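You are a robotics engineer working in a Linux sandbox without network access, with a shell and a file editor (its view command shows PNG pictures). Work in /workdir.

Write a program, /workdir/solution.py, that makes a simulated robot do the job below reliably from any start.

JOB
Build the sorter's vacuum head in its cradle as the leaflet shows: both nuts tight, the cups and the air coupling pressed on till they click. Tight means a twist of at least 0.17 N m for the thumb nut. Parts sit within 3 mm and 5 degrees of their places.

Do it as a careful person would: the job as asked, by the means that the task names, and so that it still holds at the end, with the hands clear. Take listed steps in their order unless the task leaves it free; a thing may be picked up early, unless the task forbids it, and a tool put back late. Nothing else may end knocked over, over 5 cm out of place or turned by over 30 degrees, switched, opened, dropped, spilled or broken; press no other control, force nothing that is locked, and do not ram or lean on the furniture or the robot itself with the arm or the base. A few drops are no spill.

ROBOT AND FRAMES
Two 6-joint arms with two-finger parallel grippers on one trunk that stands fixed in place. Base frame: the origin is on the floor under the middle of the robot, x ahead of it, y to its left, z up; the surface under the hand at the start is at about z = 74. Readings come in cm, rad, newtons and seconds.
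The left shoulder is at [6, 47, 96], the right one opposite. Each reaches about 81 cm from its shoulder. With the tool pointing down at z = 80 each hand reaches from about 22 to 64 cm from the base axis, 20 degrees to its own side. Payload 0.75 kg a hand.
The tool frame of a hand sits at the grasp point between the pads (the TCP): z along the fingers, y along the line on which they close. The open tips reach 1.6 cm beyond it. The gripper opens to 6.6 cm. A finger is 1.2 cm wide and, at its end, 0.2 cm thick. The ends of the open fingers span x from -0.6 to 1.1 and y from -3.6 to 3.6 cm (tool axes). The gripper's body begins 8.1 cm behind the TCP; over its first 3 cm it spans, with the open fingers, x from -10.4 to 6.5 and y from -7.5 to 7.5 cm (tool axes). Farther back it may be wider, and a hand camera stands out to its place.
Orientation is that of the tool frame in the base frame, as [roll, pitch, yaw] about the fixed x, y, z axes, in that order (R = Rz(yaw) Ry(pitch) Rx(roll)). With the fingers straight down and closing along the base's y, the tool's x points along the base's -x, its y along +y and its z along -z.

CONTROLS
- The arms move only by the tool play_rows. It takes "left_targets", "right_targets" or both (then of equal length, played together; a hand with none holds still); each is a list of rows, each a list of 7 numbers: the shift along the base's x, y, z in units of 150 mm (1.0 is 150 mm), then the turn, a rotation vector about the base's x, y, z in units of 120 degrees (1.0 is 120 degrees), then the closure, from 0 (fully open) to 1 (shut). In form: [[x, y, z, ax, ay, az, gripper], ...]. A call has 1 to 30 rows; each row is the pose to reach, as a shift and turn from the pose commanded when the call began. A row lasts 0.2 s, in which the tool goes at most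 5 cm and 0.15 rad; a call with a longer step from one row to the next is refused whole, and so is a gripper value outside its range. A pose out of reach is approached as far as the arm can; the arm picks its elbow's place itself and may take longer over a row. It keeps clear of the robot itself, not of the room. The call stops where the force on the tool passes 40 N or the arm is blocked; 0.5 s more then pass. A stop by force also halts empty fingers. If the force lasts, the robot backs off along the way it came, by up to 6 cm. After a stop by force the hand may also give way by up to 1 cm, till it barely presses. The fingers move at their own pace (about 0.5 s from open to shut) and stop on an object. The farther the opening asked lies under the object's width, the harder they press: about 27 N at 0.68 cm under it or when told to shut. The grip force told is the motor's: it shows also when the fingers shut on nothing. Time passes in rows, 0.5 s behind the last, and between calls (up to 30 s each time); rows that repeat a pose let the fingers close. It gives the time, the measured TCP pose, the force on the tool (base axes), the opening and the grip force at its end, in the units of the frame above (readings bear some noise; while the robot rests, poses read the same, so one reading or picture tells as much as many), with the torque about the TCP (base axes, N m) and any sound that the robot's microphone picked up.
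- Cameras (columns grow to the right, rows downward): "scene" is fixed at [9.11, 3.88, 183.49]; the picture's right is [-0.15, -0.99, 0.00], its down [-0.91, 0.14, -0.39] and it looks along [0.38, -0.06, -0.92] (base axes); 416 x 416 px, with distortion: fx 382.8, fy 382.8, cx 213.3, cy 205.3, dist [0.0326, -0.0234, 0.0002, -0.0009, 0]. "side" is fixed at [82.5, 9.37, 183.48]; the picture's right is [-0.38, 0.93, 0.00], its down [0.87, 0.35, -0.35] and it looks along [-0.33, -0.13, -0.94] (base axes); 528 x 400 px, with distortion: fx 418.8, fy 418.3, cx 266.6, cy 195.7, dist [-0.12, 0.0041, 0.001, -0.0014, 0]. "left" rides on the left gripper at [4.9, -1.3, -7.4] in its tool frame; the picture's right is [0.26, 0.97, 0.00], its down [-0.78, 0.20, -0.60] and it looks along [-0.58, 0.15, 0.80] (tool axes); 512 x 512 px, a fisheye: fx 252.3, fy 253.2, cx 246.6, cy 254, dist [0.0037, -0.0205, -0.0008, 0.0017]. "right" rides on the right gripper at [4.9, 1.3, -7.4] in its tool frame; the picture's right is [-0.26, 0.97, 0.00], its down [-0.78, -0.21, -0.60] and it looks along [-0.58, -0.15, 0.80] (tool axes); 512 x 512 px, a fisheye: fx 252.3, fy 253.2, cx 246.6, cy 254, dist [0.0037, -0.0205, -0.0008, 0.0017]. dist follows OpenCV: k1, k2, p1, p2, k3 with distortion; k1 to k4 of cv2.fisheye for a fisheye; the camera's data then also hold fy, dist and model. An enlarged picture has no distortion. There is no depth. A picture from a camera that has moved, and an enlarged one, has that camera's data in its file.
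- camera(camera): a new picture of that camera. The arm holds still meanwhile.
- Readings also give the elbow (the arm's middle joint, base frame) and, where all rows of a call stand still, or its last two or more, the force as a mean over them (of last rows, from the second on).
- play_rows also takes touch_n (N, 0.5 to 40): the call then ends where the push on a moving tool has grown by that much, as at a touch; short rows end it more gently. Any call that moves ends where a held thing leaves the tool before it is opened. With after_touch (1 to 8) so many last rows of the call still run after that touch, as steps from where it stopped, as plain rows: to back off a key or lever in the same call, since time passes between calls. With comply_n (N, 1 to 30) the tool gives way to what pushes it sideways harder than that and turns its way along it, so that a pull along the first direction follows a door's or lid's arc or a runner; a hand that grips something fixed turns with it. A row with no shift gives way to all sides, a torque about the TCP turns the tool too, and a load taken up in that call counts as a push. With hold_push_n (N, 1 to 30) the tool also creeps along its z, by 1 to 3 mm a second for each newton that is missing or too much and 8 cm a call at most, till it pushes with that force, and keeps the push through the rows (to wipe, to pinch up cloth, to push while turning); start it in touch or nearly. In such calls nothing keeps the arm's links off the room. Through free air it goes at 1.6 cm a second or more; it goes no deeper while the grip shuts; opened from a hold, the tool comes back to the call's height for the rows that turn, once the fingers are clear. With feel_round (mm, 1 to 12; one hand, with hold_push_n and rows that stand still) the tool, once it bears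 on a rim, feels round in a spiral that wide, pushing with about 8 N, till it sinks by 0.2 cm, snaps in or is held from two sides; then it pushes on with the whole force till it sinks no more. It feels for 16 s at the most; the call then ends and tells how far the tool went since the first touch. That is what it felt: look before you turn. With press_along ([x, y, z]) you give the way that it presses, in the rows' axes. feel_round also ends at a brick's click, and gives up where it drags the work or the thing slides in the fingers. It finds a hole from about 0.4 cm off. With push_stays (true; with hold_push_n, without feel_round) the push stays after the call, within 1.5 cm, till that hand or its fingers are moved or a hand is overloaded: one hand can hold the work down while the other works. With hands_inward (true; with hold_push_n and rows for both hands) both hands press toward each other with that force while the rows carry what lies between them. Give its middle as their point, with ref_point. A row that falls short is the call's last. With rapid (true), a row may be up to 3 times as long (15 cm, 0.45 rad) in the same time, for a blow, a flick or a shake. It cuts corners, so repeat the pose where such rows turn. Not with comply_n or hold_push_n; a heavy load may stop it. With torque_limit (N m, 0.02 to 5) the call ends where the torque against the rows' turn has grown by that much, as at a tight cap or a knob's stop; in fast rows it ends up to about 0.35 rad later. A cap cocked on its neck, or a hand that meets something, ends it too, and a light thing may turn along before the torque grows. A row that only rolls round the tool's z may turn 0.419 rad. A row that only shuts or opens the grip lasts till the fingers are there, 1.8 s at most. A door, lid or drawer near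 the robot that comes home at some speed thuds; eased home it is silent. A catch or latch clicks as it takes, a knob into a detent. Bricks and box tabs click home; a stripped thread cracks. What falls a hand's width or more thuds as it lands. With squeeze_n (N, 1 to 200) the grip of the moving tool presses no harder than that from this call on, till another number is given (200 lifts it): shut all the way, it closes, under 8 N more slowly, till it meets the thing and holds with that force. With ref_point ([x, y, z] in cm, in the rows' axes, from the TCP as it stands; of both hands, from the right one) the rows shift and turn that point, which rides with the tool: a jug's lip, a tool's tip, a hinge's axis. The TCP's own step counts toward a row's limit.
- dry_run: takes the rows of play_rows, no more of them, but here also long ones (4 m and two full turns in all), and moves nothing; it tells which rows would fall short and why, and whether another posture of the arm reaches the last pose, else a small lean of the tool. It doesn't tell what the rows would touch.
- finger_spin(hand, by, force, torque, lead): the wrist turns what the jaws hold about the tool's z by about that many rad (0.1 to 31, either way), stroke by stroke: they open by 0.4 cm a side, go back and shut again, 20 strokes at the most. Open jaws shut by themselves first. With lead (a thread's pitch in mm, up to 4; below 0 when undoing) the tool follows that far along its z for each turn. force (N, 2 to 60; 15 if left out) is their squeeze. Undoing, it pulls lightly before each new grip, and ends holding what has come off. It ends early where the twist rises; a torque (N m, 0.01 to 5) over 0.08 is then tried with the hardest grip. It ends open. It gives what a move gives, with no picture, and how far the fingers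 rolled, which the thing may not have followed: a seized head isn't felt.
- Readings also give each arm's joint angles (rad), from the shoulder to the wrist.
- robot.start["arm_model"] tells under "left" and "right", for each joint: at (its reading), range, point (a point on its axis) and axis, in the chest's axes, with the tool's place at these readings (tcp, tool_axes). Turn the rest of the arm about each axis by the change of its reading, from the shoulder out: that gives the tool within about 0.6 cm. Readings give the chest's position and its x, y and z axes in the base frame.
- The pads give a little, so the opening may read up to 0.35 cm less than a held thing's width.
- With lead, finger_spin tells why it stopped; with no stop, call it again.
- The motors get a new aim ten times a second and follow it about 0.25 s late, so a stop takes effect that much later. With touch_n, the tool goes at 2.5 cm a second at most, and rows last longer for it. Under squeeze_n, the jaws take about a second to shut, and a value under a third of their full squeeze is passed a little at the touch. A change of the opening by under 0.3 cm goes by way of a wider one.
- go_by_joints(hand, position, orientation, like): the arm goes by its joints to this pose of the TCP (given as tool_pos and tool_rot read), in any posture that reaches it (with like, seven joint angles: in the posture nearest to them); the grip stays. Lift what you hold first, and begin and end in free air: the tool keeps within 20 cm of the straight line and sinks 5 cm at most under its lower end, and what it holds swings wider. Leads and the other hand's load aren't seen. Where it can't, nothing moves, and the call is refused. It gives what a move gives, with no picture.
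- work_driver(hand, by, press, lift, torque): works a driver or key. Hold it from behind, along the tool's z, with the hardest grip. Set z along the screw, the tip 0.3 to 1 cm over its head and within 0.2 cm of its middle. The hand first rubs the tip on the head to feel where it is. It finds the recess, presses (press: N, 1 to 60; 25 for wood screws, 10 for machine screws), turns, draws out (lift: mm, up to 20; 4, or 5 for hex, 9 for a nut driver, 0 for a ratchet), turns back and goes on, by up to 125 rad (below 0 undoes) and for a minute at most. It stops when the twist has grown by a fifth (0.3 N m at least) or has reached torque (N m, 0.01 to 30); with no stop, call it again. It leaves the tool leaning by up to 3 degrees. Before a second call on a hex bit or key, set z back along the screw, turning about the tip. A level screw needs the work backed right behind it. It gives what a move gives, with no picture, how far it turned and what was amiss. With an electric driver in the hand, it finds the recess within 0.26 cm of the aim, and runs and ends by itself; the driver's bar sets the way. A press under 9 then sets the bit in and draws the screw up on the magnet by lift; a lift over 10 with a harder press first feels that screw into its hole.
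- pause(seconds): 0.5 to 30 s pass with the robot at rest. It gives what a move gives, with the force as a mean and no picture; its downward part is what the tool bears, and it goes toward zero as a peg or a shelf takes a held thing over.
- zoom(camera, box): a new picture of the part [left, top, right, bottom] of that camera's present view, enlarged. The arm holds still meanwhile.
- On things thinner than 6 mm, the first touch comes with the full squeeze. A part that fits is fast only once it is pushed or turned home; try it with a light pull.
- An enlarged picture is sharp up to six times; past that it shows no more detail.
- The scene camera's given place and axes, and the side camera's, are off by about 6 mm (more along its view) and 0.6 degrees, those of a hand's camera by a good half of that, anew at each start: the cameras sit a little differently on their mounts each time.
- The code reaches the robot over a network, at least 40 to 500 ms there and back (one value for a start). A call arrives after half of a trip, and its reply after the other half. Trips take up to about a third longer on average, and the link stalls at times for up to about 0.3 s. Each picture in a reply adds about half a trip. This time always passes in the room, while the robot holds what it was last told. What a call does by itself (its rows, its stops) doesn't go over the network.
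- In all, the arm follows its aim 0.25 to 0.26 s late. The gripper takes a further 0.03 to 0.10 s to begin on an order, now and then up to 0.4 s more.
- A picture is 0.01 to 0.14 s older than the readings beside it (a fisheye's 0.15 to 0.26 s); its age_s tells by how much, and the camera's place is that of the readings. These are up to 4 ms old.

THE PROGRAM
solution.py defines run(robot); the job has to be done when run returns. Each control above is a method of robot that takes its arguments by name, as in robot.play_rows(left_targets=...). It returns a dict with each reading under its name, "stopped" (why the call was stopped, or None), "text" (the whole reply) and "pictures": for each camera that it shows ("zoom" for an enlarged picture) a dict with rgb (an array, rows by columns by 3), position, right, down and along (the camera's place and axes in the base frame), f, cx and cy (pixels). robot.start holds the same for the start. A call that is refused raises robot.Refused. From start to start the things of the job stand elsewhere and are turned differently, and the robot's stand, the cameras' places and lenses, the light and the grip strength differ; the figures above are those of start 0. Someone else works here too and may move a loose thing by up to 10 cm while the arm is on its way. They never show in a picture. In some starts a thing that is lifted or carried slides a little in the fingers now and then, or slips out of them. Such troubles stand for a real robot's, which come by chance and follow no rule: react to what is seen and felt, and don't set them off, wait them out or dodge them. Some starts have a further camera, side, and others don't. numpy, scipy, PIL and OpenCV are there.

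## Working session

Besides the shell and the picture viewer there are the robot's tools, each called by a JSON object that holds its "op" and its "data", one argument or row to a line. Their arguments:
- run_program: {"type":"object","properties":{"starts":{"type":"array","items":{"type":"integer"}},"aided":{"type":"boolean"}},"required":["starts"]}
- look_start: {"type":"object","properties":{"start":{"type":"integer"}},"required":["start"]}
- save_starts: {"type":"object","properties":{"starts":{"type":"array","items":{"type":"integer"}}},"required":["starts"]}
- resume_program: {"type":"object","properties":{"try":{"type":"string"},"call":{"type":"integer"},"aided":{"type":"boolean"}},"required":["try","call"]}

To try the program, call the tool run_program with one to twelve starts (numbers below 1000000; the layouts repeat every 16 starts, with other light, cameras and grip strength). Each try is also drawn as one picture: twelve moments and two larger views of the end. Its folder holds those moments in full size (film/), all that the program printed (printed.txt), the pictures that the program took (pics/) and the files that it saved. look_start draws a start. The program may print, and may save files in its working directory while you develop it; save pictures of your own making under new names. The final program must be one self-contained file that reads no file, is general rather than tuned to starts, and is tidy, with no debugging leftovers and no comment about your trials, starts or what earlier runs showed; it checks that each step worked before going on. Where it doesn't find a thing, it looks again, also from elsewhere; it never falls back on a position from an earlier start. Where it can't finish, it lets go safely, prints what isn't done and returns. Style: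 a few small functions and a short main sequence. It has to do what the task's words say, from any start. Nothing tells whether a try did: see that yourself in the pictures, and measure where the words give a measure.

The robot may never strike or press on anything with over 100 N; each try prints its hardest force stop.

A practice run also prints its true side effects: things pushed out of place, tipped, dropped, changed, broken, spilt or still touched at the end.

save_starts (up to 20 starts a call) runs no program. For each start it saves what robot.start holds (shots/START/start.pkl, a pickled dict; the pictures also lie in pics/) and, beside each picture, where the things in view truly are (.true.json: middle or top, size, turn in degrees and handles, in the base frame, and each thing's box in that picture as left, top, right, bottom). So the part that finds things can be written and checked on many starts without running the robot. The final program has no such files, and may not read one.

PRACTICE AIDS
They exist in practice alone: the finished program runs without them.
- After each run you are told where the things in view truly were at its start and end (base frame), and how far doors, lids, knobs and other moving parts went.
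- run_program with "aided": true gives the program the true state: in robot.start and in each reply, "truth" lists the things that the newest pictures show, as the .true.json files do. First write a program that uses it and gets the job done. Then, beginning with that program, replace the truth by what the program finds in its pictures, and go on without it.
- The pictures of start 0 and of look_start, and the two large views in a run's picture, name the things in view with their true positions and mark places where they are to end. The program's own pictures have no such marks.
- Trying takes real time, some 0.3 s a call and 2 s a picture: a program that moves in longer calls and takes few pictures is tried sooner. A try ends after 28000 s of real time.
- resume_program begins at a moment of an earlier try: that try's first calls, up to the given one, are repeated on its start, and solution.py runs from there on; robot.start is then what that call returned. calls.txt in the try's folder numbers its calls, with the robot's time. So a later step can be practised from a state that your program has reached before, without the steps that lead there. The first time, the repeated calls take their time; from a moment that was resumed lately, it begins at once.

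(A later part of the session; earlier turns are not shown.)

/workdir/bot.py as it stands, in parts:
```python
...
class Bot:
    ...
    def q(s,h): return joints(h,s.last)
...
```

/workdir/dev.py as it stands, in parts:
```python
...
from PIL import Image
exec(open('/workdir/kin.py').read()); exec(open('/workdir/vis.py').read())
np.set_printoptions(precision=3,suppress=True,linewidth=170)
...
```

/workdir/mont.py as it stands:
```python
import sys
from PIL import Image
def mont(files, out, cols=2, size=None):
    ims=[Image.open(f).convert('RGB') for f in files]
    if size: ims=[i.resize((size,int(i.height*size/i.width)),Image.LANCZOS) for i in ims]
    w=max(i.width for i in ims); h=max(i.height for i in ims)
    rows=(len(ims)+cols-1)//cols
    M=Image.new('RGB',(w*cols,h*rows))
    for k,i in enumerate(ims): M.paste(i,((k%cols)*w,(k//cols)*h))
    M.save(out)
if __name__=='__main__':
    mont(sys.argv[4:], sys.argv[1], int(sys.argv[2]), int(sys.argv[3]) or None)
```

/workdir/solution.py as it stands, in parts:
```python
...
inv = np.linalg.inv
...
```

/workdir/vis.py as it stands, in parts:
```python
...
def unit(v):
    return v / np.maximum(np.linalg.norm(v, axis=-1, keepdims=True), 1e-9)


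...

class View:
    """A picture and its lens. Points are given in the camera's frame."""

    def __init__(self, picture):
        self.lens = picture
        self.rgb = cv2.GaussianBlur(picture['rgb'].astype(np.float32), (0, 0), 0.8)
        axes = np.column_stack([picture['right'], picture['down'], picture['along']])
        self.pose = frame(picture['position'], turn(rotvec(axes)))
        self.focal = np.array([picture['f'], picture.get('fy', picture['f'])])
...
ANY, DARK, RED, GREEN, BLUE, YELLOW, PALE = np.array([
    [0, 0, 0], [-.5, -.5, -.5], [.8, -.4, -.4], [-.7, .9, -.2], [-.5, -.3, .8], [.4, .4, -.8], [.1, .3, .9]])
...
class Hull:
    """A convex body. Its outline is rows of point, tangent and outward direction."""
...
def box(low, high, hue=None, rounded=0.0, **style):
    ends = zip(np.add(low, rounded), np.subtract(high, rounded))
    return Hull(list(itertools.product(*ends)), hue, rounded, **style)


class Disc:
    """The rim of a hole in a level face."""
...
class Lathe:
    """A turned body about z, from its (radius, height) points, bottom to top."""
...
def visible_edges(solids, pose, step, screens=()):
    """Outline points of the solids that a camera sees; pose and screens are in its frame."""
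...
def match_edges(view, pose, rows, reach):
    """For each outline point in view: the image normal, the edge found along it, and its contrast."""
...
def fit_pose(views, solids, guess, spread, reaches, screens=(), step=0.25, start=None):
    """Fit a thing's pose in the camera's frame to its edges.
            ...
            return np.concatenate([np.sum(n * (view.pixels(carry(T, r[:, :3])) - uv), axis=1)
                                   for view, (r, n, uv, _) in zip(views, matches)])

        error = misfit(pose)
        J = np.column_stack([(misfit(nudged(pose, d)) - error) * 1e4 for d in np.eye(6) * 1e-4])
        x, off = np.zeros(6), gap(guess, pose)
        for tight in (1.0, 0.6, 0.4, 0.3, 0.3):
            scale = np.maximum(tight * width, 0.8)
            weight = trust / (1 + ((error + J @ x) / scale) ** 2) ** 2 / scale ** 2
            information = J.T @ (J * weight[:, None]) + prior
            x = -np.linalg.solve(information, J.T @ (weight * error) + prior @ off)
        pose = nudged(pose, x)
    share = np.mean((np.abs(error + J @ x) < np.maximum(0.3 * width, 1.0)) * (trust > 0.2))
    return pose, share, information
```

```bash
cd /workdir && cat g5.py && cat g7.py && cat g8.py && grep -E "^start|manifold" lay.txt | cut -c1-150
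```

```text
exec(open('dev.py').read())
def world(p):
    cx=p['cx']
    return [box((cx-p['c0'],-p['cl'],74),(cx+p['c1'],p['cl'],74+p['ch']),DARK,.15),
      box((cx+p['l0'],-p['lw'],74+p['ch']),(cx+p['l1'],p['lw'],74.01+p['ch']),YELLOW),
      box((61.5,19.5,75.6),(64.5,46.5,76.1),RED),
      box((63-p['rw'],p['r0'],74),(63+p['rw'],p['r1'],74+p['rh']),DARK)]+[Lathe([(p['sr'],2.5),(p['sr'],6.05),(p['sr']-.1,6.2)],YELLOW,(63,-23-4.5*i,74)) for i in range(4)]
par=dict(cx=57,c0=3.96,c1=6.5,cl=16,ch=1.17,l0=3.04,l1=5.07,lw=1.83,rw=1.48,r0=-44,r1=-20,rh=2.0,sr=.35)
if __name__=='__main__':
  sets=[]
  W=world(par)
  for r in sorted(glob.glob('runs/007*')):
    L=pickle.load(open(r+'/log.pkl','rb')); M={h:mount_of(r,h) for h in SIDE}
    for i,l in enumerate(L):
        if l['box'] is not None: continue
        h=l['cam']; v=View(l['pic']); Tr=v.pose@inv(MOUNT[h]); scr=[(hand_screen(6.6),inv(M[h]))]
        rows=visible_edges(W,inv(Tr@M[h]),.8,scr)
        best=sorted(((score(v,rows,inv(nudged(Tr,np.r_[0,0,0,a,b,c])@M[h]),4),a,b,c) for a in np.arange(-.09,.1,.03) for b in np.arange(-.12,.121,.03) for c in np.arange(-.09,.1,.03)),reverse=True)
        res=[]
        for _,a,b,c in best[:4]:
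            G=inv(nudged(Tr,np.r_[0,0,0,a,b,c])@M[h]); O=frame(Tr[:3,3])
            P,sh,_=fit_pose([v],W,G,[9,9,9,.1,.1,.1],[4,3,2,1.5,1,.6,.4],scr,.5); res.append((sh,P))
        sh,P=max(res,key=lambda t:t[0])
        vs=[v]+([View(L[i+1]['pic'])] if i+1<len(L) and L[i+1]['box'] is not None else [])
        for k in vs: k.lens=dict(k.lens)
        sets.append(dict(views=vs,pose=P,screens=scr,spread=[9,9,9,.1,.1,.1],r=r,h=h,M=M[h],Tr=Tr,read=l['read'],share=sh))
    print(r,np.array([S['share'] for S in sets[-44:]]).round(2))
  good=[S for S in sets if S['share']>.8]
  refine(world,par,['c0','c1','cl','ch','l0','l1','lw','rw','r0','r1','rh','sr'],good,[1,.7,.5,.4,.3,.3],step=.3)
  montage([draw(S['views'][0],[(world(par),S['pose'],S['screens'])]) for S in sets[::23]],4)
  for S in sets: S.pop('views'); S.pop('screens')
  pickle.dump(sets,open('cal.pkl','wb'))
exec(open('dev.py').read())
from scipy.optimize import least_squares
sets=[S for S in pickle.load(open('cal.pkl','rb')) if S['share']>.87]
keys=sorted({(S['r'],S['h']) for S in sets})
def torques(h,q,cx=-1.):
    T,p,a=chain(h,q)
    pts=[(1,(p[1]+p[2])/2,.8),(2,(p[2]+p[3])/2,.75),(5,carry(T,[cx,0,-12]),1.0)]
    return np.array([sum(m*np.cross(c-p[j],[0,0,-.098])@a[j] for k,c,m in pts if k>=j) for j in range(6)])
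for S in sets:
    S['q']=ik(S['h'],S['Tr']); S['tau']=torques(S['h'],S['q']); S['C']=inv(S['pose']); S['k']=keys.index((S['r'],S['h']))
def run(name,use):
    n=len(keys)
    def un(x): return x[:12]*use,x[12:].reshape(n,12)
    def errs(x):
        g,per=un(x); E=[]
        for S in sets:
            o=per[S['k']]; q=S['q']+o[:6]+g[:6]*S['tau']+g[6:]*np.tanh(S['tau']/.03)
            T=fk(S['h'],q)@frame(o[6:9],turn(o[9:]))@S['M']
            E.append(np.r_[S['C'][:3,3]-T[:3,3],rotvec(S['C'][:3,:3]@T[:3,:3].T)])
        return np.array(E)
    def f(x):
        g,per=un(x)
        return np.r_[(errs(x)/[.06,.06,.06,.003,.003,.003]).ravel(),(per/[.05,.05,.05,.1,.1,.1,.2,.2,.2,.005,.005,.005]).ravel(),x[:12]/.1]
    x=np.zeros(12+12*n); r=f(x); J=np.column_stack([(f(x+d)-r)*1e5 for d in np.eye(len(x))*1e-5])
    for i in range(25):
        r=f(x); w=1/(1+(r/(10 if i<5 else 2))**2); x=x-np.linalg.solve(J.T@(J*w[:,None]),J.T@(w*r))
    E=errs(x); g,per=un(x)
    print(name,'mad',1.48*np.median(np.abs(E),0)*[10,10,10,57.3,57.3,57.3],'g',np.degrees(g))
    return E,per
run('offsets',np.zeros(12))
run('compl',np.r_[np.ones(6),np.zeros(6)])
E,per=run('both',np.ones(12))
for k,o in zip(keys,per): print(k[0][-7:],k[1],np.degrees(o[:6]).round(1),o[6:9].round(2),np.degrees(o[9:]).round(2),'rms',(1.48*np.median(np.abs(E[[S['k']==keys.index(k) for S in sets]]),0)*[10,10,10,57.3,57.3,57.3]).round(2))
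print(np.mean([S['tau'] for S in sets],0),np.std([S['tau'] for S in sets],0))
exec(open('dev.py').read())
L=pickle.load(open('runs/005_start0/log.pkl','rb')); V=[View(l['pic']) for l in L]
OFF={'left':np.radians([-1.5,-.4,.6,3.9,-1.1,3.3]),'right':np.radians([.2,-.6,.8,-.2,-1.2,2.3])}
M={h:mount_of('start0',h) for h in SIDE}
def campose(i):
    h=L[i]['cam']; q=joints(h,L[i]['read']); return fk(h,q+OFF[h])@M[h]
def coup(p): return [Lathe([(p['rs']-.08,0),(p['rs'],.08),(p['rs'],p['z1'])],ANY),Lathe([(p['r'],p['z1']),(p['r'],p['z2']),(p['r']-.1,p['z2']+.1)],BLUE),Lathe([(p['rt'],p['z2']+.1),(p['rt'],4.3)],ANY)]
def cup(p): return [Lathe([(p['r0'],0),(p['r0'],p['z0']),(p['r1'],p['z0']+.03),(p['r2'],p['z2']),(p['r3'],p['z3']),(p['r4'],2.6)],GREEN)]
def nut(p): return [Lathe([(p['r0'],0),(p['r0'],p['z0']),(p['r1'],p['z0']),(p['r1'],2.15),(p['r1']-.05,2.2)],DARK)]
def stem(p): return [Lathe([(.6,1.6),(.6,p['z0']),(p['r1'],p['z0']),(p['r1'],5.68),(p['r1']-.1,5.8)],YELLOW)]
def block(p): return [box((-13.5,-1.8,0),(13.5,1.8,p['H']),ANY,above=.1,creases=True),box((-p['lw'],1.8,0),(p['lw'],5.8,p['lh']),ANY,above=.1,creases=True),
   Lathe([(p['br'],p['lh']),(p['br'],p['bh']-.05),(p['br']-.05,p['bh'])],ANY,(0,p['by'],0)),Disc((0,p['by'],p['bh']),p['pr'],DARK)]+[Disc((x*p['s'],0,p['H']),p['hr'],DARK) for x in (-3,-1,1,3)]+[Lathe([(p['sr'],p['H']),(p['sr'],4.7),(p['sr']-.1,4.8)],ANY,(x*p['sx'],0,0)) for x in (-1,1)]
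ims=[]
sp=[1,1,.15,.003,.003,.003]
for model,par,i,pos in ((coup,dict(rs=.4,z1=1.3,r=.9,z2=3.8,rt=.65),9,(43,-30,74)),(cup,dict(r0=1,z0=1.1,r1=.9,r2=1.3,z2=1.55,r3=.9,z3=2.0,r4=1.45),11,(42.6,-8.8,74)),(nut,dict(r0=.75,z0=.8,r1=1.25),17,(50.8,10,74)),(stem,dict(z0=1.8,r1=.35),13,(63,-27.5,74.4))):
    G=inv(campose(i))@frame(pos); P,s,_=fit_pose(V[i:i+2],model(par),G,sp,[2,1,.5])
    S=dict(views=V[i:i+2],pose=P,guess=G,spread=[.06,.06,.06,.002,.002,.002])
    refine(model,par,list(par),[S],[1,.7,.5,.4,.3,.2,.2,.1],step=.05); print((campose(i)@S['pose'])[:3,3])
    ims.append(draw(V[i+1],[(model(par),S['pose'])]))
par=dict(H=2.4,lw=1.55,lh=1.0,br=1.1,bh=2.2,by=4.4,pr=.5,s=2.3,hr=.625,sr=.28,sx=11.8)
Tb=frame([40.77,29.1+1.6,74],rz(np.radians(-159))); Tb=frame(np.array([41.1,28.8,74])-rz(np.radians(-159))[:,1]*2,rz(np.radians(-159)))
sets=[dict(views=V[i:i+2],pose=inv(campose(i))@Tb,guess=inv(campose(i))@Tb,spread=[.3,.3,.2,.004,.004,.02]) for i in (19,21)]
sets.append(dict(views=V[3:6],pose=inv(V[3].pose)@Tb,guess=inv(V[3].pose)@Tb,spread=[.5,.5,.5,.01,.01,.02]))
for S in sets: S['pose']=fit_pose(S['views'],block(par),S['pose'],S['spread'],[2,1,.5] if S is not sets[2] else [.5,.3,.2,.1])[0]
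refine(block,par,list(par),sets,[.4,.3,.3,.2,.2,.15,.1,.1])
ims+=[draw(V[20],[(block(par),sets[0]['pose'])]),draw(V[22],[(block(par),sets[1]['pose'])]),draw(V[19],[(block(par),sets[0]['pose'])]),draw(V[4],[(block(par),sets[2]['pose'])])]
montage(ims,4)
start 0 ['scene', 'right', 'left', 'side'] [35.12, 1.88, 95.46] [36.65, -31.53, 99.05] [-0.0, -0.01, 95.99] [1.0, -0.0004, 0.0]
     manifold block [41.1, 28.8, 76.4] [27.0, 7.6, 4.8] -159.0
start 1 ['scene', 'right', 'left', 'side'] [35.07, 2.82, 100.08] [33.94, -24.47, 105.92] [0.01, 0.0, 96.01] [1.0, -0.0004, 0.0]
     manifold block [38.5, 10.1, 76.4] [27.0, 7.6, 4.8] -155.0
start 2 ['scene', 'right', 'left', 'side'] [28.02, 7.2, 107.95] [40.41, -33.33, 97.83] [0.01, -0.01, 96.0] [1.0, 0.0, 0.0]
     manifold block [47.0, 9.8, 76.4] [27.0, 7.6, 4.8] -110.0
start 3 ['scene', 'right', 'left', 'side'] [34.76, 5.88, 102.65] [34.1, -34.1, 108.68] [-0.01, -0.01, 95.99] [1.0, 0.0, 0.0]
     manifold block [42.4, 31.0, 76.4] [27.0, 7.6, 4.8] -66.0
start 4 ['scene', 'right', 'left', 'side'] [27.97, 7.03, 106.35] [36.88, -19.51, 99.76] [0.0, -0.0, 96.0] [1.0, -0.0004, 0.0]
     manifold block [44.0, 20.1, 76.4] [27.0, 7.6, 4.8] -160.0
start 5 ['scene', 'right', 'left', 'side'] [34.83, 5.49, 101.83] [37.42, -29.52, 104.96] [0.0, 0.01, 96.0] [1.0, -0.0004, 0.0]
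     manifold block [41.5, 30.0, 76.4] [27.0, 7.6, 4.8] 61.0
start 6 ['scene', 'right', 'left', 'side'] [34.99, 3.91, 98.83] [37.06, -36.6, 99.71] [0.02, -0.0, 96.01] [1.0, 0.0, 0.0]
     manifold block [42.3, 18.1, 76.4] [27.0, 7.6, 4.8] 73.0
start 7 ['scene', 'right', 'left', 'side'] [27.61, 8.44, 108.2] [34.06, -24.17, 107.07] [-0.01, 0.01, 96.02] [1.0, -0.0004, 0.0]
     manifold block [43.3, 42.9, 76.4] [27.0, 7.6, 4.8] -40.0
start 8 ['scene', 'right', 'left', 'side'] [34.35, 7.93, 102.81] [32.69, -26.06, 104.22] [-0.01, -0.01, 96.0] [1.0, -0.0004, 0.0]
     manifold block [41.1, 41.1, 76.4] [27.0, 7.6, 4.8] -115.0
start 9 ['scene', 'right', 'left', 'side'] [34.93, 4.62, 102.58] [35.36, -22.26, 106.0] [0.01, 0.01, 95.97] [1.0, -0.0004, 0.0]
     manifold block [44.5, 35.7, 76.4] [27.0, 7.6, 4.8] 111.0
start 10 ['scene', 'right', 'left', 'side'] [35.15, 1.03, 95.5] [41.57, -29.27, 101.01] [-0.0, -0.0, 96.0] [1.0, -0.0004, 0.0]
     manifold block [43.7, 28.2, 76.4] [27.0, 7.6, 4.8] -86.0
start 11 ['scene', 'right', 'left', 'side'] [27.96, 7.32, 107.74] [41.71, -27.82, 102.38] [-0.0, -0.01, 96.0] [1.0, -0.0004, 0.0]
     manifold block [41.1, 28.7, 76.4] [27.0, 7.6, 4.8] 134.0
start 12 ['scene', 'right', 'left', 'side'] [28.3, 5.46, 106.69] [39.31, -25.86, 104.85] [-0.0, 0.0, 96.0] [1.0, -0.0004, 0.0]
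     manifold block [38.8, 40.4, 76.4] [27.0, 7.6, 4.8] 24.0
start 13 ['scene', 'right', 'left', 'side'] [28.78, 0.24, 104.64] [37.37, -33.67, 103.45] [-0.02, -0.02, 96.0] [1.0, 0.0, 0.0]
     manifold block [42.1, 20.3, 76.4] [27.0, 7.6, 4.8] 4.0
start 14 ['scene', 'right', 'left', 'side'] [35.15, -0.09, 95.52] [33.39, -33.66, 102.51] [0.01, -0.01, 96.01] [1.0, -0.0004, 0.0]
     manifold block [39.6, 22.7, 76.4] [27.0, 7.6, 4.8] -136.0
start 15 ['scene', 'right', 'left', 'side'] [35.13, 1.04, 95.42] [34.1, -24.13, 103.98] [-0.01, -0.0, 96.01] [1.0, -0.0004, 0.0]
     manifold block [37.8, 20.3, 76.4] [27.0, 7.6, 4.8] 78.0
```

View /workdir/start0/pics/000_scene.png

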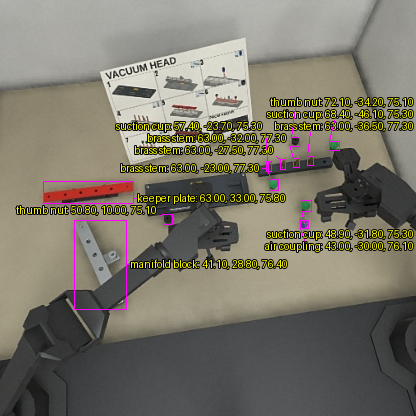

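View /workdir/start0/pics/000_side.png

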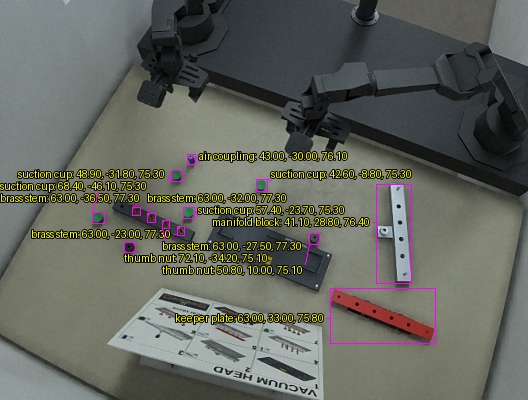

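```bash
cd /workdir && ls runs pics && ls runs/001*/pics runs/002*/pics | head -50; cat e1.py | head -40
```

```text
pics:
a.png
b.png

runs:
001_start0
003_start6
004_start0
005_start0
006_start0
006_start5
007_start0
007_start13
007_start5
007_start9
runs/001_start0/pics:
000_left.json
000_left.png
000_right.json
000_right.png
000_scene.json
000_scene.png
000_side.json
000_side.png
001_zoom.json
001_zoom.png
002_zoom.json
002_zoom.png
003_zoom.json
003_zoom.png
004_zoom.json
004_zoom.png
005_zoom.json
005_zoom.png
006_zoom.json
006_zoom.png
007_zoom.json
007_zoom.png
008_zoom.json
008_zoom.png
009_zoom.json
009_zoom.png
010_zoom.json
010_zoom.png
011_zoom.json
011_zoom.png
012_zoom.json
012_zoom.png
def run(robot):
    b=Bot(robot)
    t=time.time()
    r=b.to('left',[45,25,92],lean(-25,0)); print(r['text'], list(r.keys()), list(r.get('pictures',{})), time.time()-t)
    for i in range(4):
        b.to('left',[45,25,92],lean(-25,0)); b.show('left')
    r=robot.camera(camera='left'); print(r['text'],list(r.keys()),time.time()-t)
    b.pic('left',tag='a')
    b.to('right',[45,-30,92],lean(25,0),it=2); b.show('right')
    b.pic('right',tag='a')
    b.to('right',[54,-6,88],lean(40,30),it=3); b.show('right')
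    b.pic('right',tag='b')
    b.pic('right',[156,156,356,356],tag='b')
    b.pic('right',[206,206,291,291],tag='b')
    b.pic('scene',tag='b')
    b.pic('side',tag='b')
    p,R=b.pose('right')
    for d in [1,2,3,4,5]:
        rr=robot.dry_run(right_targets=[list(np.array([3,4+d,-6])/15)+[0,0,0,0]]); print(d,rr['text'])
    b.to('right',[50,-15,92],lean(35,20),it=1)
    for k in range(4):
        b.to('right',[50,-15,92],lean(35,20,40*(k+1)),astep=.14); b.show('right')
    b.to('right',[54,-6,88],lean(40,30,165),it=3); b.show('right')
    b.pic('right',tag='c')
    b.pic('right',[156,156,356,356],tag='c')
    b.pic('scene',tag='c')
    b.pic('side',tag='c')
    b.setgrip('right',1); b.show('right')
    b.pic('right',tag='d')
    b.pic('right',[156,156,356,356],tag='d')
    b.to('left',[50,15,92],lean(-35,15,0),it=2); b.show('left')
    b.pic('left',tag='e')
    b.pic('left',[56,156,356,456],tag='e')
    print(time.time()-t)
    b.save()ls: cannot access 'runs/002*/pics': No such file or directory
```

```bash
cd /workdir && python mont.py pics/a.png 4 480 runs/001_start0/pics/00[1-9]_zoom.png runs/001_start0/pics/01[0-2]_zoom.png
```

```text
(no output)
```

View /workdir/pics/a.png

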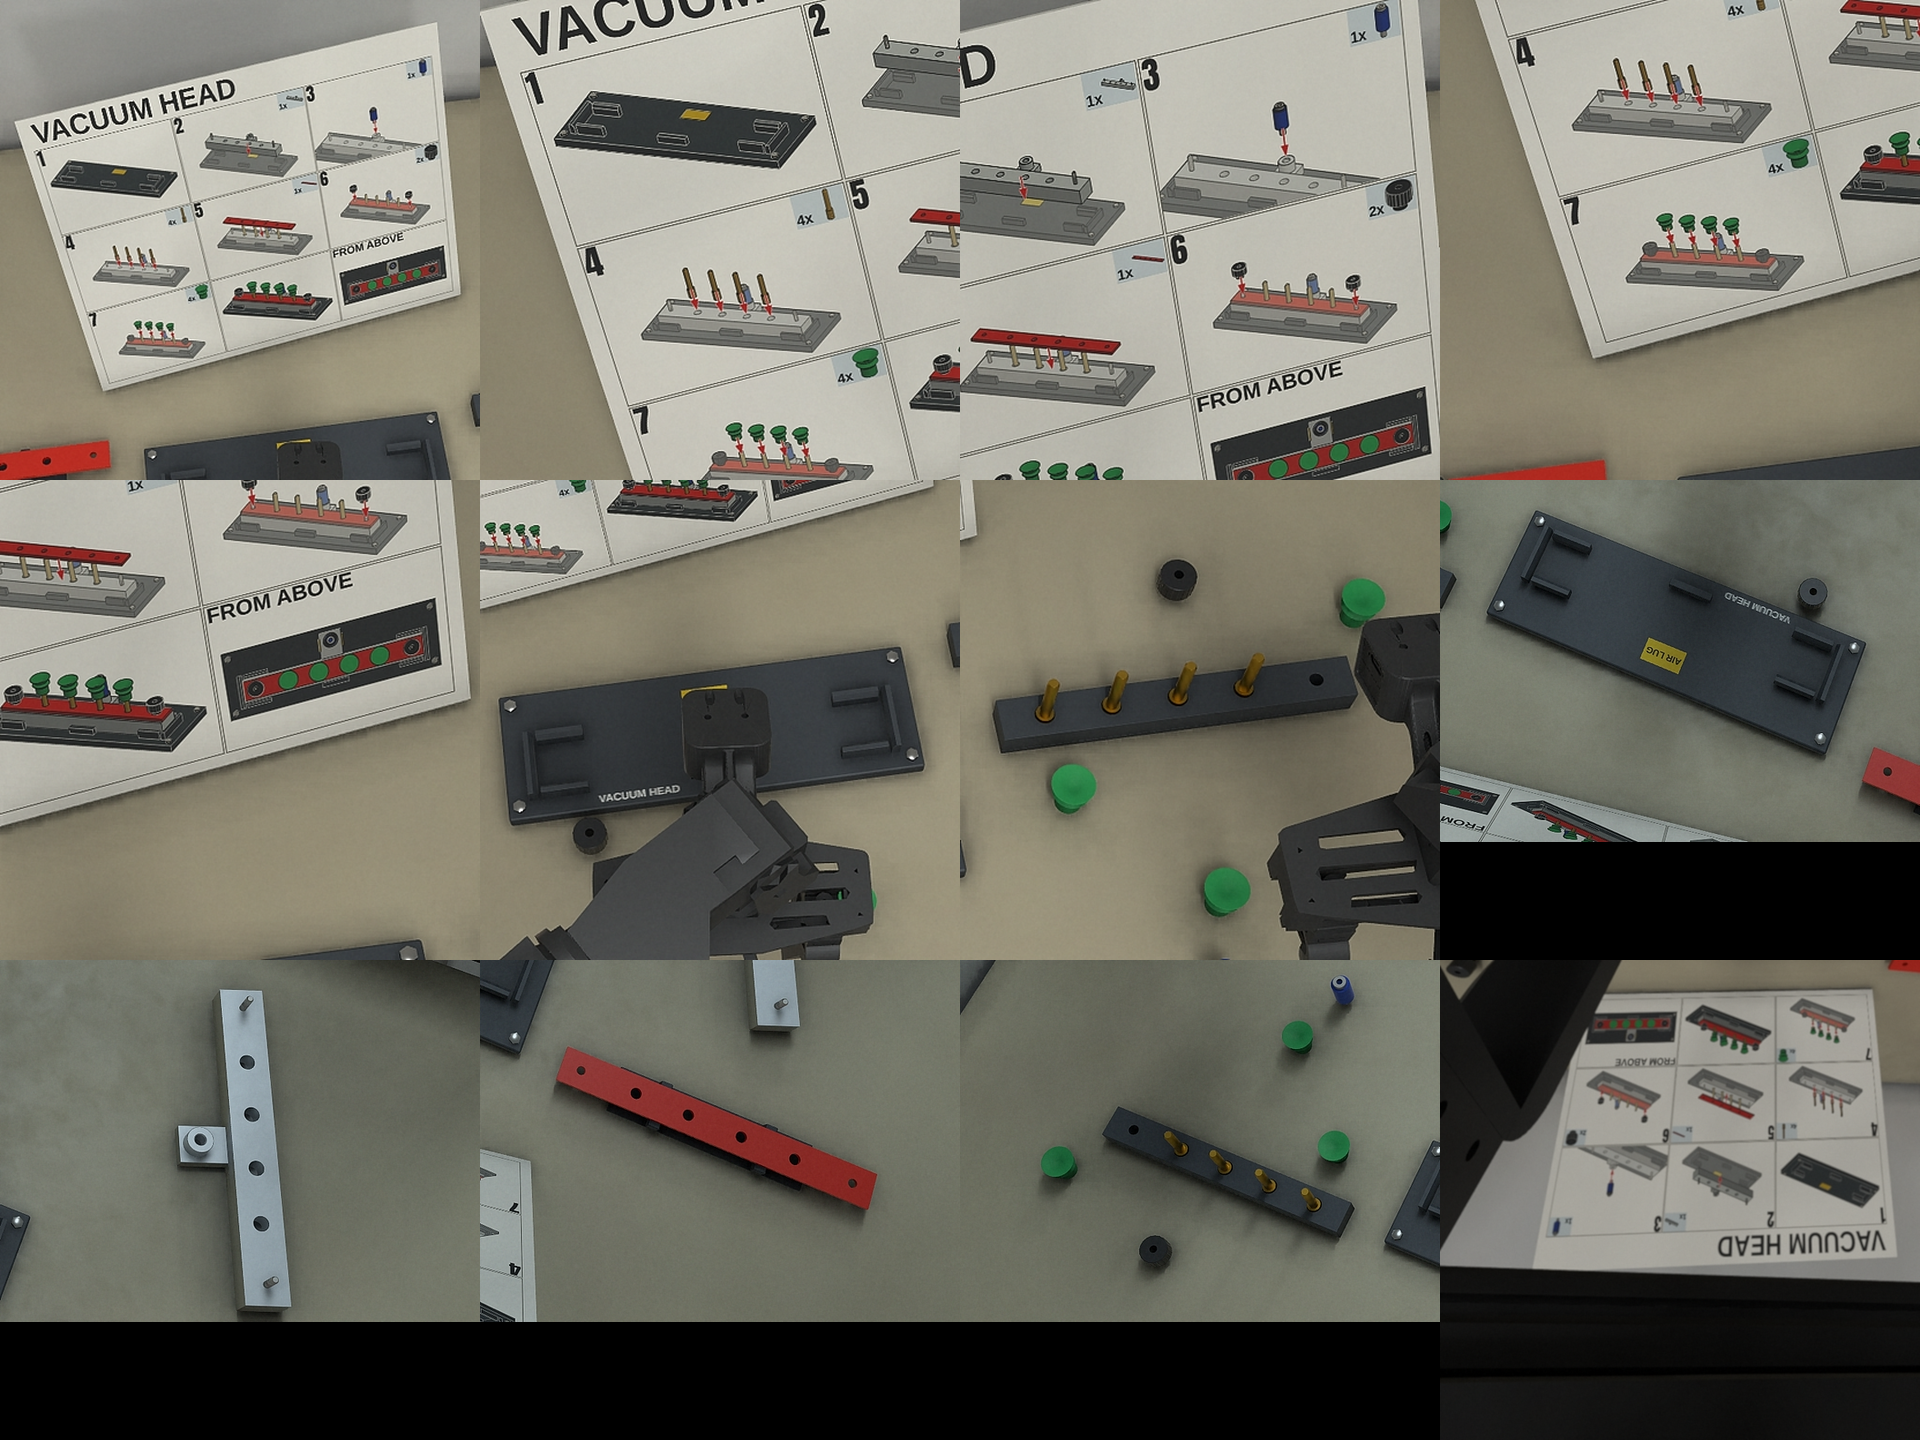

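```bash
cd /workdir && python - <<'E'
import pickle,numpy as np
m=pickle.load(open('runs/007_start0/moves.pkl','rb'))
print(m[5]['read'])
L=pickle.load(open('runs/007_start0/log.pkl','rb'))
for l in L[:3]: print({k:(v if k!='rgb' else v.shape) for k,v in l['pic'].items()}, l['box'])
s=pickle.load(open('shots/0/start.pkl','rb')); print(s['arm_model']['left'] if 'arm_model' in s else s.keys())
E
head -5 runs/007_start0/calls.txt | cut -c1-200; tail -2 runs/007_start0/calls.txt | cut -c1-200; cat e4.py
```

```text
{'stopped': None, 'text': "clock: 16.5\nleft_tool_pos: [53.04, 14.4, 91.17]\nleft_tool_rot: [-2.864, 0.412, 2.749]\nleft_wrist_force: [8.6, -4.7, -1.0]\nleft_moment: [0.09, 0.13, -0.03]\nleft_width: 6.6\nleft_grip_force: 0.1\nleft_joint angles: [0.529, 0.536, 0.0, 1.375, 0.307, 0.812, -0.087]\nleft_elbow: [23.6, 36.71, 118.81]\nright_tool_pos: [30.08, -55.04, 97.07]\nright_tool_rot: [3.135, -0.007, 2.876]\nright_wrist_force: [2.7, -0.7, -0.4]\nright_moment: [-0.01, 0.03, -0.03]\nright_width: 6.6\nright_grip_force: 0.0\nright_joint angles: [-0.328, -0.293, 0.0, 2.183, 0.007, 1.26, -0.065]\nright_elbow: [3.18, -46.0, 126.36]\nleft joints allow a turn about the tool's z of: [2.967, -3.142]\nchest position: [-0.0, -0.01, 95.99]\nchest axes: [[1.0, 0.0, 0.0], [0.0, 1.0, 0.0], [0.0, 0.0, 1.0]]", 'clock': 16.5, 'left_tool_pos': [53.04, 14.4, 91.17], 'left_tool_rot': [-2.864, 0.412, 2.749], 'left_wrist_force': [8.6, -4.7, -1.0], 'left_moment': [0.09, 0.13, -0.03], 'left_width': 6.6, 'left_grip_force': 0.1, 'left_joint angles': [0.529, 0.536, 0.0, 1.375, 0.307, 0.812, -0.087], 'left_elbow': [23.6, 36.71, 118.81], 'right_tool_pos': [30.08, -55.04, 97.07], 'right_tool_rot': [3.135, -0.007, 2.876], 'right_wrist_force': [2.7, -0.7, -0.4], 'right_moment': [-0.01, 0.03, -0.03],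 'right_width': 6.6, 'right_grip_force': 0.0, 'right_joint angles': [-0.328, -0.293, 0.0, 2.183, 0.007, 1.26, -0.065], 'right_elbow': [3.18, -46.0, 126.36], "left joints allow a turn about the tool's z of": [2.967, -3.142], 'chest position': [-0.0, -0.01, 95.99], 'chest axes': [[1.0, 0.0, 0.0], [0.0, 1.0, 0.0], [0.0, 0.0, 1.0]]}
{'position': array([46.81,  8.09, 94.29]), 'right': array([-0.4502,  0.8668, -0.2143]), 'down': array([0.4118, 0.4145, 0.8115]), 'along': array([ 0.7923,  0.2772, -0.5435]), 'f': 252.3, 'cx': 246.6, 'cy': 254.0, 'fy': 253.2, 'dist': array([ 0.0037, -0.0205, -0.0008,  0.0017]), 'model': 'fisheye', 'age_s': 0.205, 'rgb': (512, 512, 3)} None
{'position': array([46.81,  8.09, 94.29]), 'right': array([-0.4502,  0.8668, -0.2144]), 'down': array([0.4117, 0.4145, 0.8116]), 'along': array([ 0.7924,  0.2771, -0.5435]), 'f': 237.8, 'cx': 230.2, 'cy': 409.8, 'age_s': 0.185, 'rgb': (512, 512, 3)} [106, 30, 406, 330]
{'position': array([47.22, 28.49, 87.19]), 'right': array([ 0.6424,  0.7194, -0.264 ]), 'down': array([ 0.4137, -0.0355,  0.9097]), 'along': array([ 0.6452, -0.6936, -0.3204]), 'f': 252.3, 'cx': 246.6, 'cy': 254.0, 'fy': 253.2, 'dist': array([ 0.0037, -0.0205, -0.0008,  0.0017]), 'model': 'fisheye', 'age_s': 0.205, 'rgb': (512, 512, 3)} None
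{'at': [0.99728, 0.70913, 0.0, 0.84317, 0.00017, 1.60797, 0.99082], 'range': [[-3.05433, 3.05433], [-1.81514, 1.22173], [0.0, 0.0], [0.03491, 3.10669], [-3.05433, 3.05433], [-1.8326, 2.19911], [-3.05433, 3.05433]], 'point': [[6.0, 47.0, -4.8], [6.0, 47.0, 0.0], [6.0, 47.0, 0.0], [19.05, 26.79, 18.89], [29.9, 10.0, 19.26], [35.32, 1.6, 19.44], [35.22, 1.76, 8.97]], 'axis': [[0.0, 0.0, -1.0], [0.84, 0.5425, 0.0], [0.0, 0.0, 0.0], [0.84, 0.5425, 0.0], [-0.5424, 0.8399, -0.0184], [0.84, 0.5425, -0.0002], [0.0104, -0.0156, 0.9998]], 'slides': [False, False, False, False, False, False, False], 'tcp': [35.12, 1.91, -0.53], 'tool_axes': [[-0.9999, 0.0057, 0.0097], [0.0058, 0.9999, 0.0156], [-0.0096, 0.0156, -0.9998]]}
1 4.7 s play_rows
2 7.2 s play_rows
3 9.7 s play_rows
4 12.8 s play_rows
5 13.9 s play_rows
207 267.7 s play_rows
208 270.4 s play_rows
def run(robot):
    b=Bot(robot)
    rng=np.random.default_rng(int(robot.start['pictures']['scene']['f']))
    for h in SIDE: b.to(h,[30,55*SIDE[h],97],lean(15*SIDE[h],0))
    for h in SIDE:
        s=SIDE[h]; n=0
        while n<22:
            near=n>=14
            p=np.array([rng.uniform(36,52),s*rng.uniform(0,35),rng.uniform(86,95)]) if near else np.array([rng.uniform(52,60),s*rng.uniform(-6,25),rng.uniform(84,90)])
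            az=np.degrees(np.arctan2(p[1]-47*s,p[0]-6))+rng.uniform(-50,50); tilt=rng.uniform(0,45)
            roll=rng.uniform(-20,20) if (n%14)<9 and n<19 else rng.choice([160,90])*s
            if abs(roll)>50 and tilt>30: continue
            T=frame(p,lean(az,tilt,roll)); q=ik(h,T)
            if q[2]<.45 or q[1]>1.1 or q[4]<.3 or abs(q[3])>1.3 or abs(q[5])>2.9: continue
            b.toq(h,(q+b.cmd[h])/2-[0,.12,0,0,0,0]); b.toq(h,q); b.rows(h,[q,q])
            b.pic(h,tag='cal'); n+=1
            if n%2: b.pic(h,[106,30,406,330],tag='cal')
        b.to(h,[45,30*s,97],lean(-15*s,0)); b.to(h,[30,55*s,97],lean(15*s,0))
    b.save()
```

```bash
cd /workdir && cp kin.py kin_old.py && cp vis.py vis_old.py && cat > kin.py <<'E'
import itertools

import cv2
import numpy as np
from numpy.linalg import inv, norm
from scipy import ndimage
from scipy.optimize import least_squares
from scipy.spatial import ConvexHull
from scipy.spatial.transform import Rotation


# ---------------------------------------------------------------- frames and kinematics (cm, rad)

UP = np.array([0., 0., 1.])
SIDE = {'left': 1, 'right': -1}
UPPER, OFFSET, FORE, HAND = 30.0, 5.955, 30.0, 19.975


def unit(v):
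    return v / np.maximum(norm(v, axis=-1, keepdims=True), 1e-9)


def turn(v):
    return Rotation.from_rotvec(v).as_matrix()


def rotvec(R):
    return Rotation.from_matrix(R).as_rotvec()


def ry(a):
    c, s = np.cos(a), np.sin(a)
    return np.array([[c, 0, s], [0, 1, 0], [-s, 0, c]])


def rz(a):
    c, s = np.cos(a), np.sin(a)
    return np.array([[c, -s, 0], [s, c, 0], [0, 0, 1]])


def frame(p=(0, 0, 0), R=np.eye(3)):
    T = np.eye(4)
    T[:3, :3], T[:3, 3] = R, p
    return T


def carry(T, P):
    return np.asarray(P, float) @ T[:3, :3].T + T[:3, 3]


def raised(T, height):
    return frame(height * UP) @ T


def nudged(T, x):
    """T shifted and turned by x, given in its own axes."""
    return T @ frame(x[:3], turn(x[3:]))


def gap(A, B):
    """The nudge that takes frame A to frame B."""
    D = inv(A) @ B
    return np.r_[D[:3, 3], rotvec(D[:3, :3])]


def lean(heading, tilt, roll=0):
    """Tool axes pointing down and leaning towards a heading (degrees); roll 0 has the camera underneath."""
    return rz(np.radians(heading)) @ ry(np.pi - np.radians(tilt)) @ rz(np.radians(roll))


def shoulder(hand):
    return np.array([6.0, 47.0 * SIDE[hand], 96.0])


def heading(hand, point):
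    x, y = (point - shoulder(hand))[:2]
    return np.degrees(np.arctan2(y, x))


def fk(hand, q):
    upper = rz(q[0]) @ ry(q[1])
    fore = upper @ ry(q[2])
    axes = fore @ rz(q[3]) @ ry(q[4]) @ rz(q[5])
    return frame(shoulder(hand) + upper @ [OFFSET, 0, UPPER] + FORE * fore[:, 2] + HAND * axes[:, 2], axes)


def ik(hand, T):
    wrist = T[:3, 3] - T[:3, 2] * HAND - shoulder(hand)
    upper, kink = np.hypot(UPPER, OFFSET), np.arctan2(OFFSET, UPPER)
    bend = np.arccos(np.clip((wrist @ wrist - upper ** 2 - FORE ** 2) / (2 * upper * FORE), -1, 1))
    pitch = np.arctan2(norm(wrist[:2]), wrist[2]) - np.arctan2(FORE * np.sin(bend), upper + FORE * np.cos(bend))
    swing = np.arctan2(wrist[1], wrist[0])
    M = (rz(swing) @ ry(pitch + bend)).T @ T[:3, :3]
    return np.array([swing, pitch - kink, bend + kink,
                     np.arctan2(M[1, 2], M[0, 2]), np.arccos(np.clip(M[2, 2], -1, 1)), np.arctan2(M[2, 1], -M[2, 0])])


def tool(hand, reading):
    return frame(reading[hand + '_tool_pos'], Rotation.from_euler('xyz', reading[hand + '_tool_rot']).as_matrix())
E
python - <<'E'
s=open('/workdir/vis.py').read()
s=s[s.index('class View'):]
s='\n\n# ---------------------------------------------------------------- pictures and outline models\n\n'+s
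s=s.replace('np.linalg.norm','norm')
s=s.replace("""            weight = trust / (1 + ((error + J @ x) / scale) ** 2) ** 2 / scale ** 2
""","""            weight = trust / (1 + ((error + J @ x) / scale) ** 2) ** 2 / scale ** 2 * min(1, 60 / len(error))
""")
open('/workdir/vis.py','w').write(s)
E
cat > things.py <<'E'


# ---------------------------------------------------------------- the things, each in its own frame
# z runs up from a thing's underside; long things lie along x, with the air lug towards y.

TABLE = 74.0
HOLES, STUDS, PORT = (-6.9, -2.3, 2.3, 6.9), (-11.8, 11.8), 4.4
PLATE, BLOCK_TOP = 1.16, 2.6

CRADLE = [box((-16, -3.96, 0), (16, 6.5, PLATE), DARK, 0.15),
          box((-1.83, 3.04, PLATE), (1.83, 5.07, PLATE + 0.01), YELLOW)]
BLOCK = [box((-13.5, -1.8, 0), (13.5, 1.8, BLOCK_TOP), ANY, above=0.1, creases=True),
         box((-1.56, 1.8, 0), (1.56, 5.8, 1.2), ANY, above=0.1, creases=True),
         Lathe([(1.09, 1.2), (1.09, 2.55), (1.04, BLOCK_TOP)], ANY, (0, PORT, 0)),
         *[Disc((x, 0, BLOCK_TOP), 0.625, DARK) for x in HOLES],
         *[Lathe([(0.3, BLOCK_TOP), (0.3, 4.7), (0.2, 4.8)], ANY, (x, 0, 0)) for x in STUDS]]
KEEPER = [box((-13.5, -1.5, 0), (13.5, 1.5, 0.5), RED),
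          *[Disc((x, 0, 0.5), 0.46, -RED) for x in HOLES], *[Disc((x, 0, 0.5), 0.36, -RED) for x in STUDS]]
RACK = [box((-12, -1.47, 0), (12, 1.47, 2.0), DARK)]
COUPLING = [Lathe([(0.32, 0), (0.4, 0.08), (0.4, 1.25)], ANY), Lathe([(0.9, 1.25), (0.9, 3.88), (0.8, 3.98)], BLUE),
            Lathe([(0.656, 3.98), (0.656, 4.3)], ANY)]
STEM = [Lathe([(0.55, 0), (0.6, 0.05), (0.6, 1.75), (0.38, 1.75), (0.38, 5.68), (0.28, 5.8)], ANY)]
NUT = [Lathe([(0.7, 0), (0.7, 0.9), (1.27, 0.9), (1.27, 2.15), (1.22, 2.2)], DARK)]
CUP = [Lathe([(0.905, 0), (0.905, 1.2), (1.26, 1.59), (0.85, 2.07), (1.46, 2.6)], GREEN)]


def fingers(width):
    """The visible ends of the fingers, in the tool frame."""
    corners = [(x, y, 1.61) for x in (-0.15, 0.84) for y in (0, 0.17)]
    corners += [(1.33, 0.34, -1.75), (-1.37, 0.34, -1.75), (1.51, 1.67, -1.75), (-1.37, 1.67, -1.75)]
    return [Hull(np.add(corners, [0, width / 2, 0]) * [1, side, 1], DARK, above=-1) for side in (1, -1)]


def whole_fingers(width):
    """All of the fingers that can hide something from the hand's camera."""
    blade = [(x, y, 1.75) for x in (-0.25, 0.94) for y in (-0.08, 0.25)]
    blade += [(1.9, 0.4, -4.2), (-2.9, 0.5, -5.5), (2.1, 2.7, -4.2), (-2.9, 3.2, -5.5)]
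    root = [(x, y, z) for y in (0.3, 3.2)
            for x, z in ((1.7, -3.2), (2.9, -4.0), (3.2, -5.2), (2.6, -9), (-2.9, -9), (-2.9, -5))]
    return [Hull(np.add(part, [0, width / 2, 0]) * [1, side, 1]) for side in (1, -1) for part in (blade, root)]
E
cat > dev.py.new <<'E'
import pickle, glob, sys, time
from PIL import Image
for _m in ('kin','vis','things'): exec(open('/workdir/%s.py'%_m).read())
E
sed -n '4,/^MOUNT=/p' dev.py >> dev.py.new && sed -n '/^def mount_of/,$p' dev.py >> dev.py.new && mv dev.py.new dev.py && echo "hand_screen=whole_fingers" >> dev.py
cat > t1.py <<'E'
exec(open('dev.py').read())
# how well do a few cradle views predict the others?
cal=pickle.load(open('cal.pkl','rb'))
for r in sorted(glob.glob('runs/007*')):
    L=[l for l in pickle.load(open(r+'/log.pkl','rb')) if l['box'] is None]; S=[s for s in cal if s['r']==r]
    T0=frame((57,0,74),rz(-np.pi/2)); sight={h:[] for h in SIDE}
    for l,s in zip(L,S):
        if s['share']<.87: continue
        v=View(l['pic']); P,sh,I=fit_pose([v],CRADLE,s['pose']@T0,[3,3,3,.1,.1,.1],[1.5,1,.6,.4],s['screens'] if 'screens' in s else [(whole_fingers(6.6),inv(s['M']))],.4)
        n=len(match_edges(v,P,visible_edges(CRADLE,P,.4,[(whole_fingers(6.6),inv(s['M']))]),2)[0])
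        sight[s['h']].append((ik(s['h'],s['Tr']),P,I,s['M'],s['pose'],sh,n))
    pickle.dump(sight,open(r+'/sight.pkl','wb'))
    print(r,[(round(x[5],2),x[6]) for x in sight['left']])
E
export OMP_NUM_THREADS=1 OPENBLAS_NUM_THREADS=1; time python t1.py
```

```text
runs/007_start0 [(np.float64(0.97), 194), (np.float64(0.93), 163), (np.float64(0.97), 143), (np.float64(0.9), 221), (np.float64(0.97), 189), (np.float64(0.98), 151), (np.float64(0.96), 211), (np.float64(0.92), 242), (np.float64(0.91), 58), (np.float64(0.9), 229), (np.float64(0.92), 235), (np.float64(0.93), 150), (np.float64(0.95), 203), (np.float64(0.98), 244), (np.float64(0.94), 244), (np.float64(1.0), 89)]
runs/007_start13 [(np.float64(0.98), 106), (np.float64(0.96), 244), (np.float64(0.97), 162), (np.float64(0.98), 198), (np.float64(0.98), 165), (np.float64(0.97), 137), (np.float64(0.96), 83), (np.float64(0.96), 178), (np.float64(0.98), 170), (np.float64(0.59), 60), (np.float64(0.97), 32), (np.float64(0.98), 244), (np.float64(0.92), 202), (np.float64(0.88), 232), (np.float64(0.91), 149), (np.float64(0.99), 210)]
runs/007_start5 [(np.float64(0.93), 229), (np.float64(0.93), 244), (np.float64(0.95), 194), (np.float64(0.96), 112), (np.float64(0.97), 196), (np.float64(0.95), 41), (np.float64(0.98), 172), (np.float64(0.99), 139), (np.float64(0.99), 240), (np.float64(0.98), 132), (np.float64(0.97), 218), (np.float64(0.97), 141), (np.float64(0.93), 234), (np.float64(0.92), 225), (np.float64(0.99), 148), (np.float64(0.97), 150), (np.float64(0.99), 174)]
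runs/007_start9 [(np.float64(0.95), 206), (np.float64(0.94), 190), (np.float64(1.0), 86), (np.float64(0.96), 74), (np.float64(0.94), 177), (np.float64(0.96), 165), (np.float64(0.93), 114), (np.float64(0.95), 230), (np.float64(0.96), 135), (np.float64(0.98), 230), (np.float64(0.95), 244), (np.float64(0.99), 169), (np.float64(0.89), 126), (np.float64(0.96), 182), (np.float64(0.99), 82), (np.float64(0.93), 155), (np.float64(0.99), 190), (np.float64(1.0), 66), (np.float64(0.98), 175), (np.float64(1.0), 117)]
real	0m4.911s
user	0m4.392s
sys	0m0.296s
```

```bash
cd /workdir && cat > t2.py <<'E'
exec(open('dev.py').read())
rng=np.random.default_rng(0)
T0=frame((57,0,74),rz(-np.pi/2))
def calib(sel,mountfree):
    sp=np.r_[np.tile(np.r_[.03,.02,.03,.06,.03,.06,np.full(3,mountfree[0]),np.full(3,mountfree[1])],2),2,2,.03]
    def un(x): return dict(zip(SIDE,x[:24].reshape(2,12))),nudged(T0,np.r_[x[24:26],0,0,0,x[26]])
    W=[(h,s,np.linalg.cholesky(inv(inv(s[2])+np.diag(np.repeat([.05,.002],3)**2))).T) for h,s in sel]
    def f(x):
        o,c=un(x)
        return np.concatenate([w@gap(s[1],inv(nudged(fk(h,s[0]+o[h][:6]),o[h][6:])@s[3])@c) for h,s,w in W]+[x/sp])
    return un(least_squares(f,np.zeros(27),x_scale=sp).x)
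for n in (2,3,4,6):
  for mf in ((1e-4,1e-5),(.1,.003)):
    E=[];C=[]
    for r in sorted(glob.glob('runs/007*')):
        S=pickle.load(open(r+'/sight.pkl','rb'))
        for t in range(3):
            sel=[]
            for h in SIDE:
                g=[s for s in S[h] if s[6]>150 and s[5]>.9]; sel+=[(h,g[i]) for i in rng.permutation(len(g))[:n]]
            o,c=calib(sel,mf); C.append(gap(T0,c)[[0,1,5]]*[1,1,57])
            for h in SIDE:
                for s in S[h]:
                    T=nudged(fk(h,s[0]+o[h][:6]),o[h][6:]); R=c@inv(T0)@inv(s[4])@inv(s[3])
                    E.append(np.r_[(T[:3,3]-R[:3,3])*10,np.degrees(rotvec(T[:3,:3]@R[:3,:3].T))])
    print(n,mf,'med',np.median(np.abs(E),0).round(2),'90%',np.percentile(np.abs(E),90,axis=0).round(2),'cradle',np.std(C,0).round(2),np.mean(C,0).round(2))
E
export OMP_NUM_THREADS=1 OPENBLAS_NUM_THREADS=1; time python t2.py
```

```text
2 (0.0001, 1e-05) med [0.78 0.83 0.97 0.15 0.3  0.12] 90% [2.13 2.4  2.74 0.49 0.88 0.33] cradle [0.53 0.21 0.3 ] [-0.14 -0.01  0.33]
2 (0.1, 0.003) med [0.85 0.78 0.71 0.15 0.27 0.12] 90% [2.29 2.11 2.52 0.45 0.87 0.35] cradle [0.55 0.31 0.25] [-0.37  0.03  0.24]
3 (0.0001, 1e-05) med [0.66 0.57 0.74 0.13 0.28 0.1 ] 90% [1.88 1.94 2.27 0.35 0.84 0.27] cradle [0.5  0.3  0.27] [-0.3   0.01  0.32]
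3 (0.1, 0.003) med [0.71 0.62 0.68 0.14 0.26 0.1 ] 90% [2.   1.84 2.48 0.42 0.83 0.35] cradle [0.51 0.27 0.29] [-0.26  0.    0.32]
4 (0.0001, 1e-05) med [0.69 0.65 0.68 0.15 0.25 0.1 ] 90% [1.86 1.72 2.3  0.35 0.8  0.25] cradle [0.45 0.22 0.27] [-0.27  0.    0.19]
4 (0.1, 0.003) med [0.6  0.58 0.59 0.13 0.21 0.09] 90% [1.78 1.64 2.42 0.34 0.83 0.23] cradle [0.43 0.34 0.26] [-0.28  0.04  0.32]
6 (0.0001, 1e-05) med [0.64 0.58 0.69 0.14 0.24 0.09] 90% [1.65 1.76 2.26 0.36 0.79 0.22] cradle [0.45 0.25 0.28] [-0.28 -0.02  0.27]
6 (0.1, 0.003) med [0.59 0.58 0.62 0.13 0.23 0.08] 90% [1.6  1.7  2.34 0.32 0.81 0.23] cradle [0.46 0.27 0.31] [-0.26 -0.    0.25]
real	0m17.952s
user	0m17.881s
sys	0m0.056s
```

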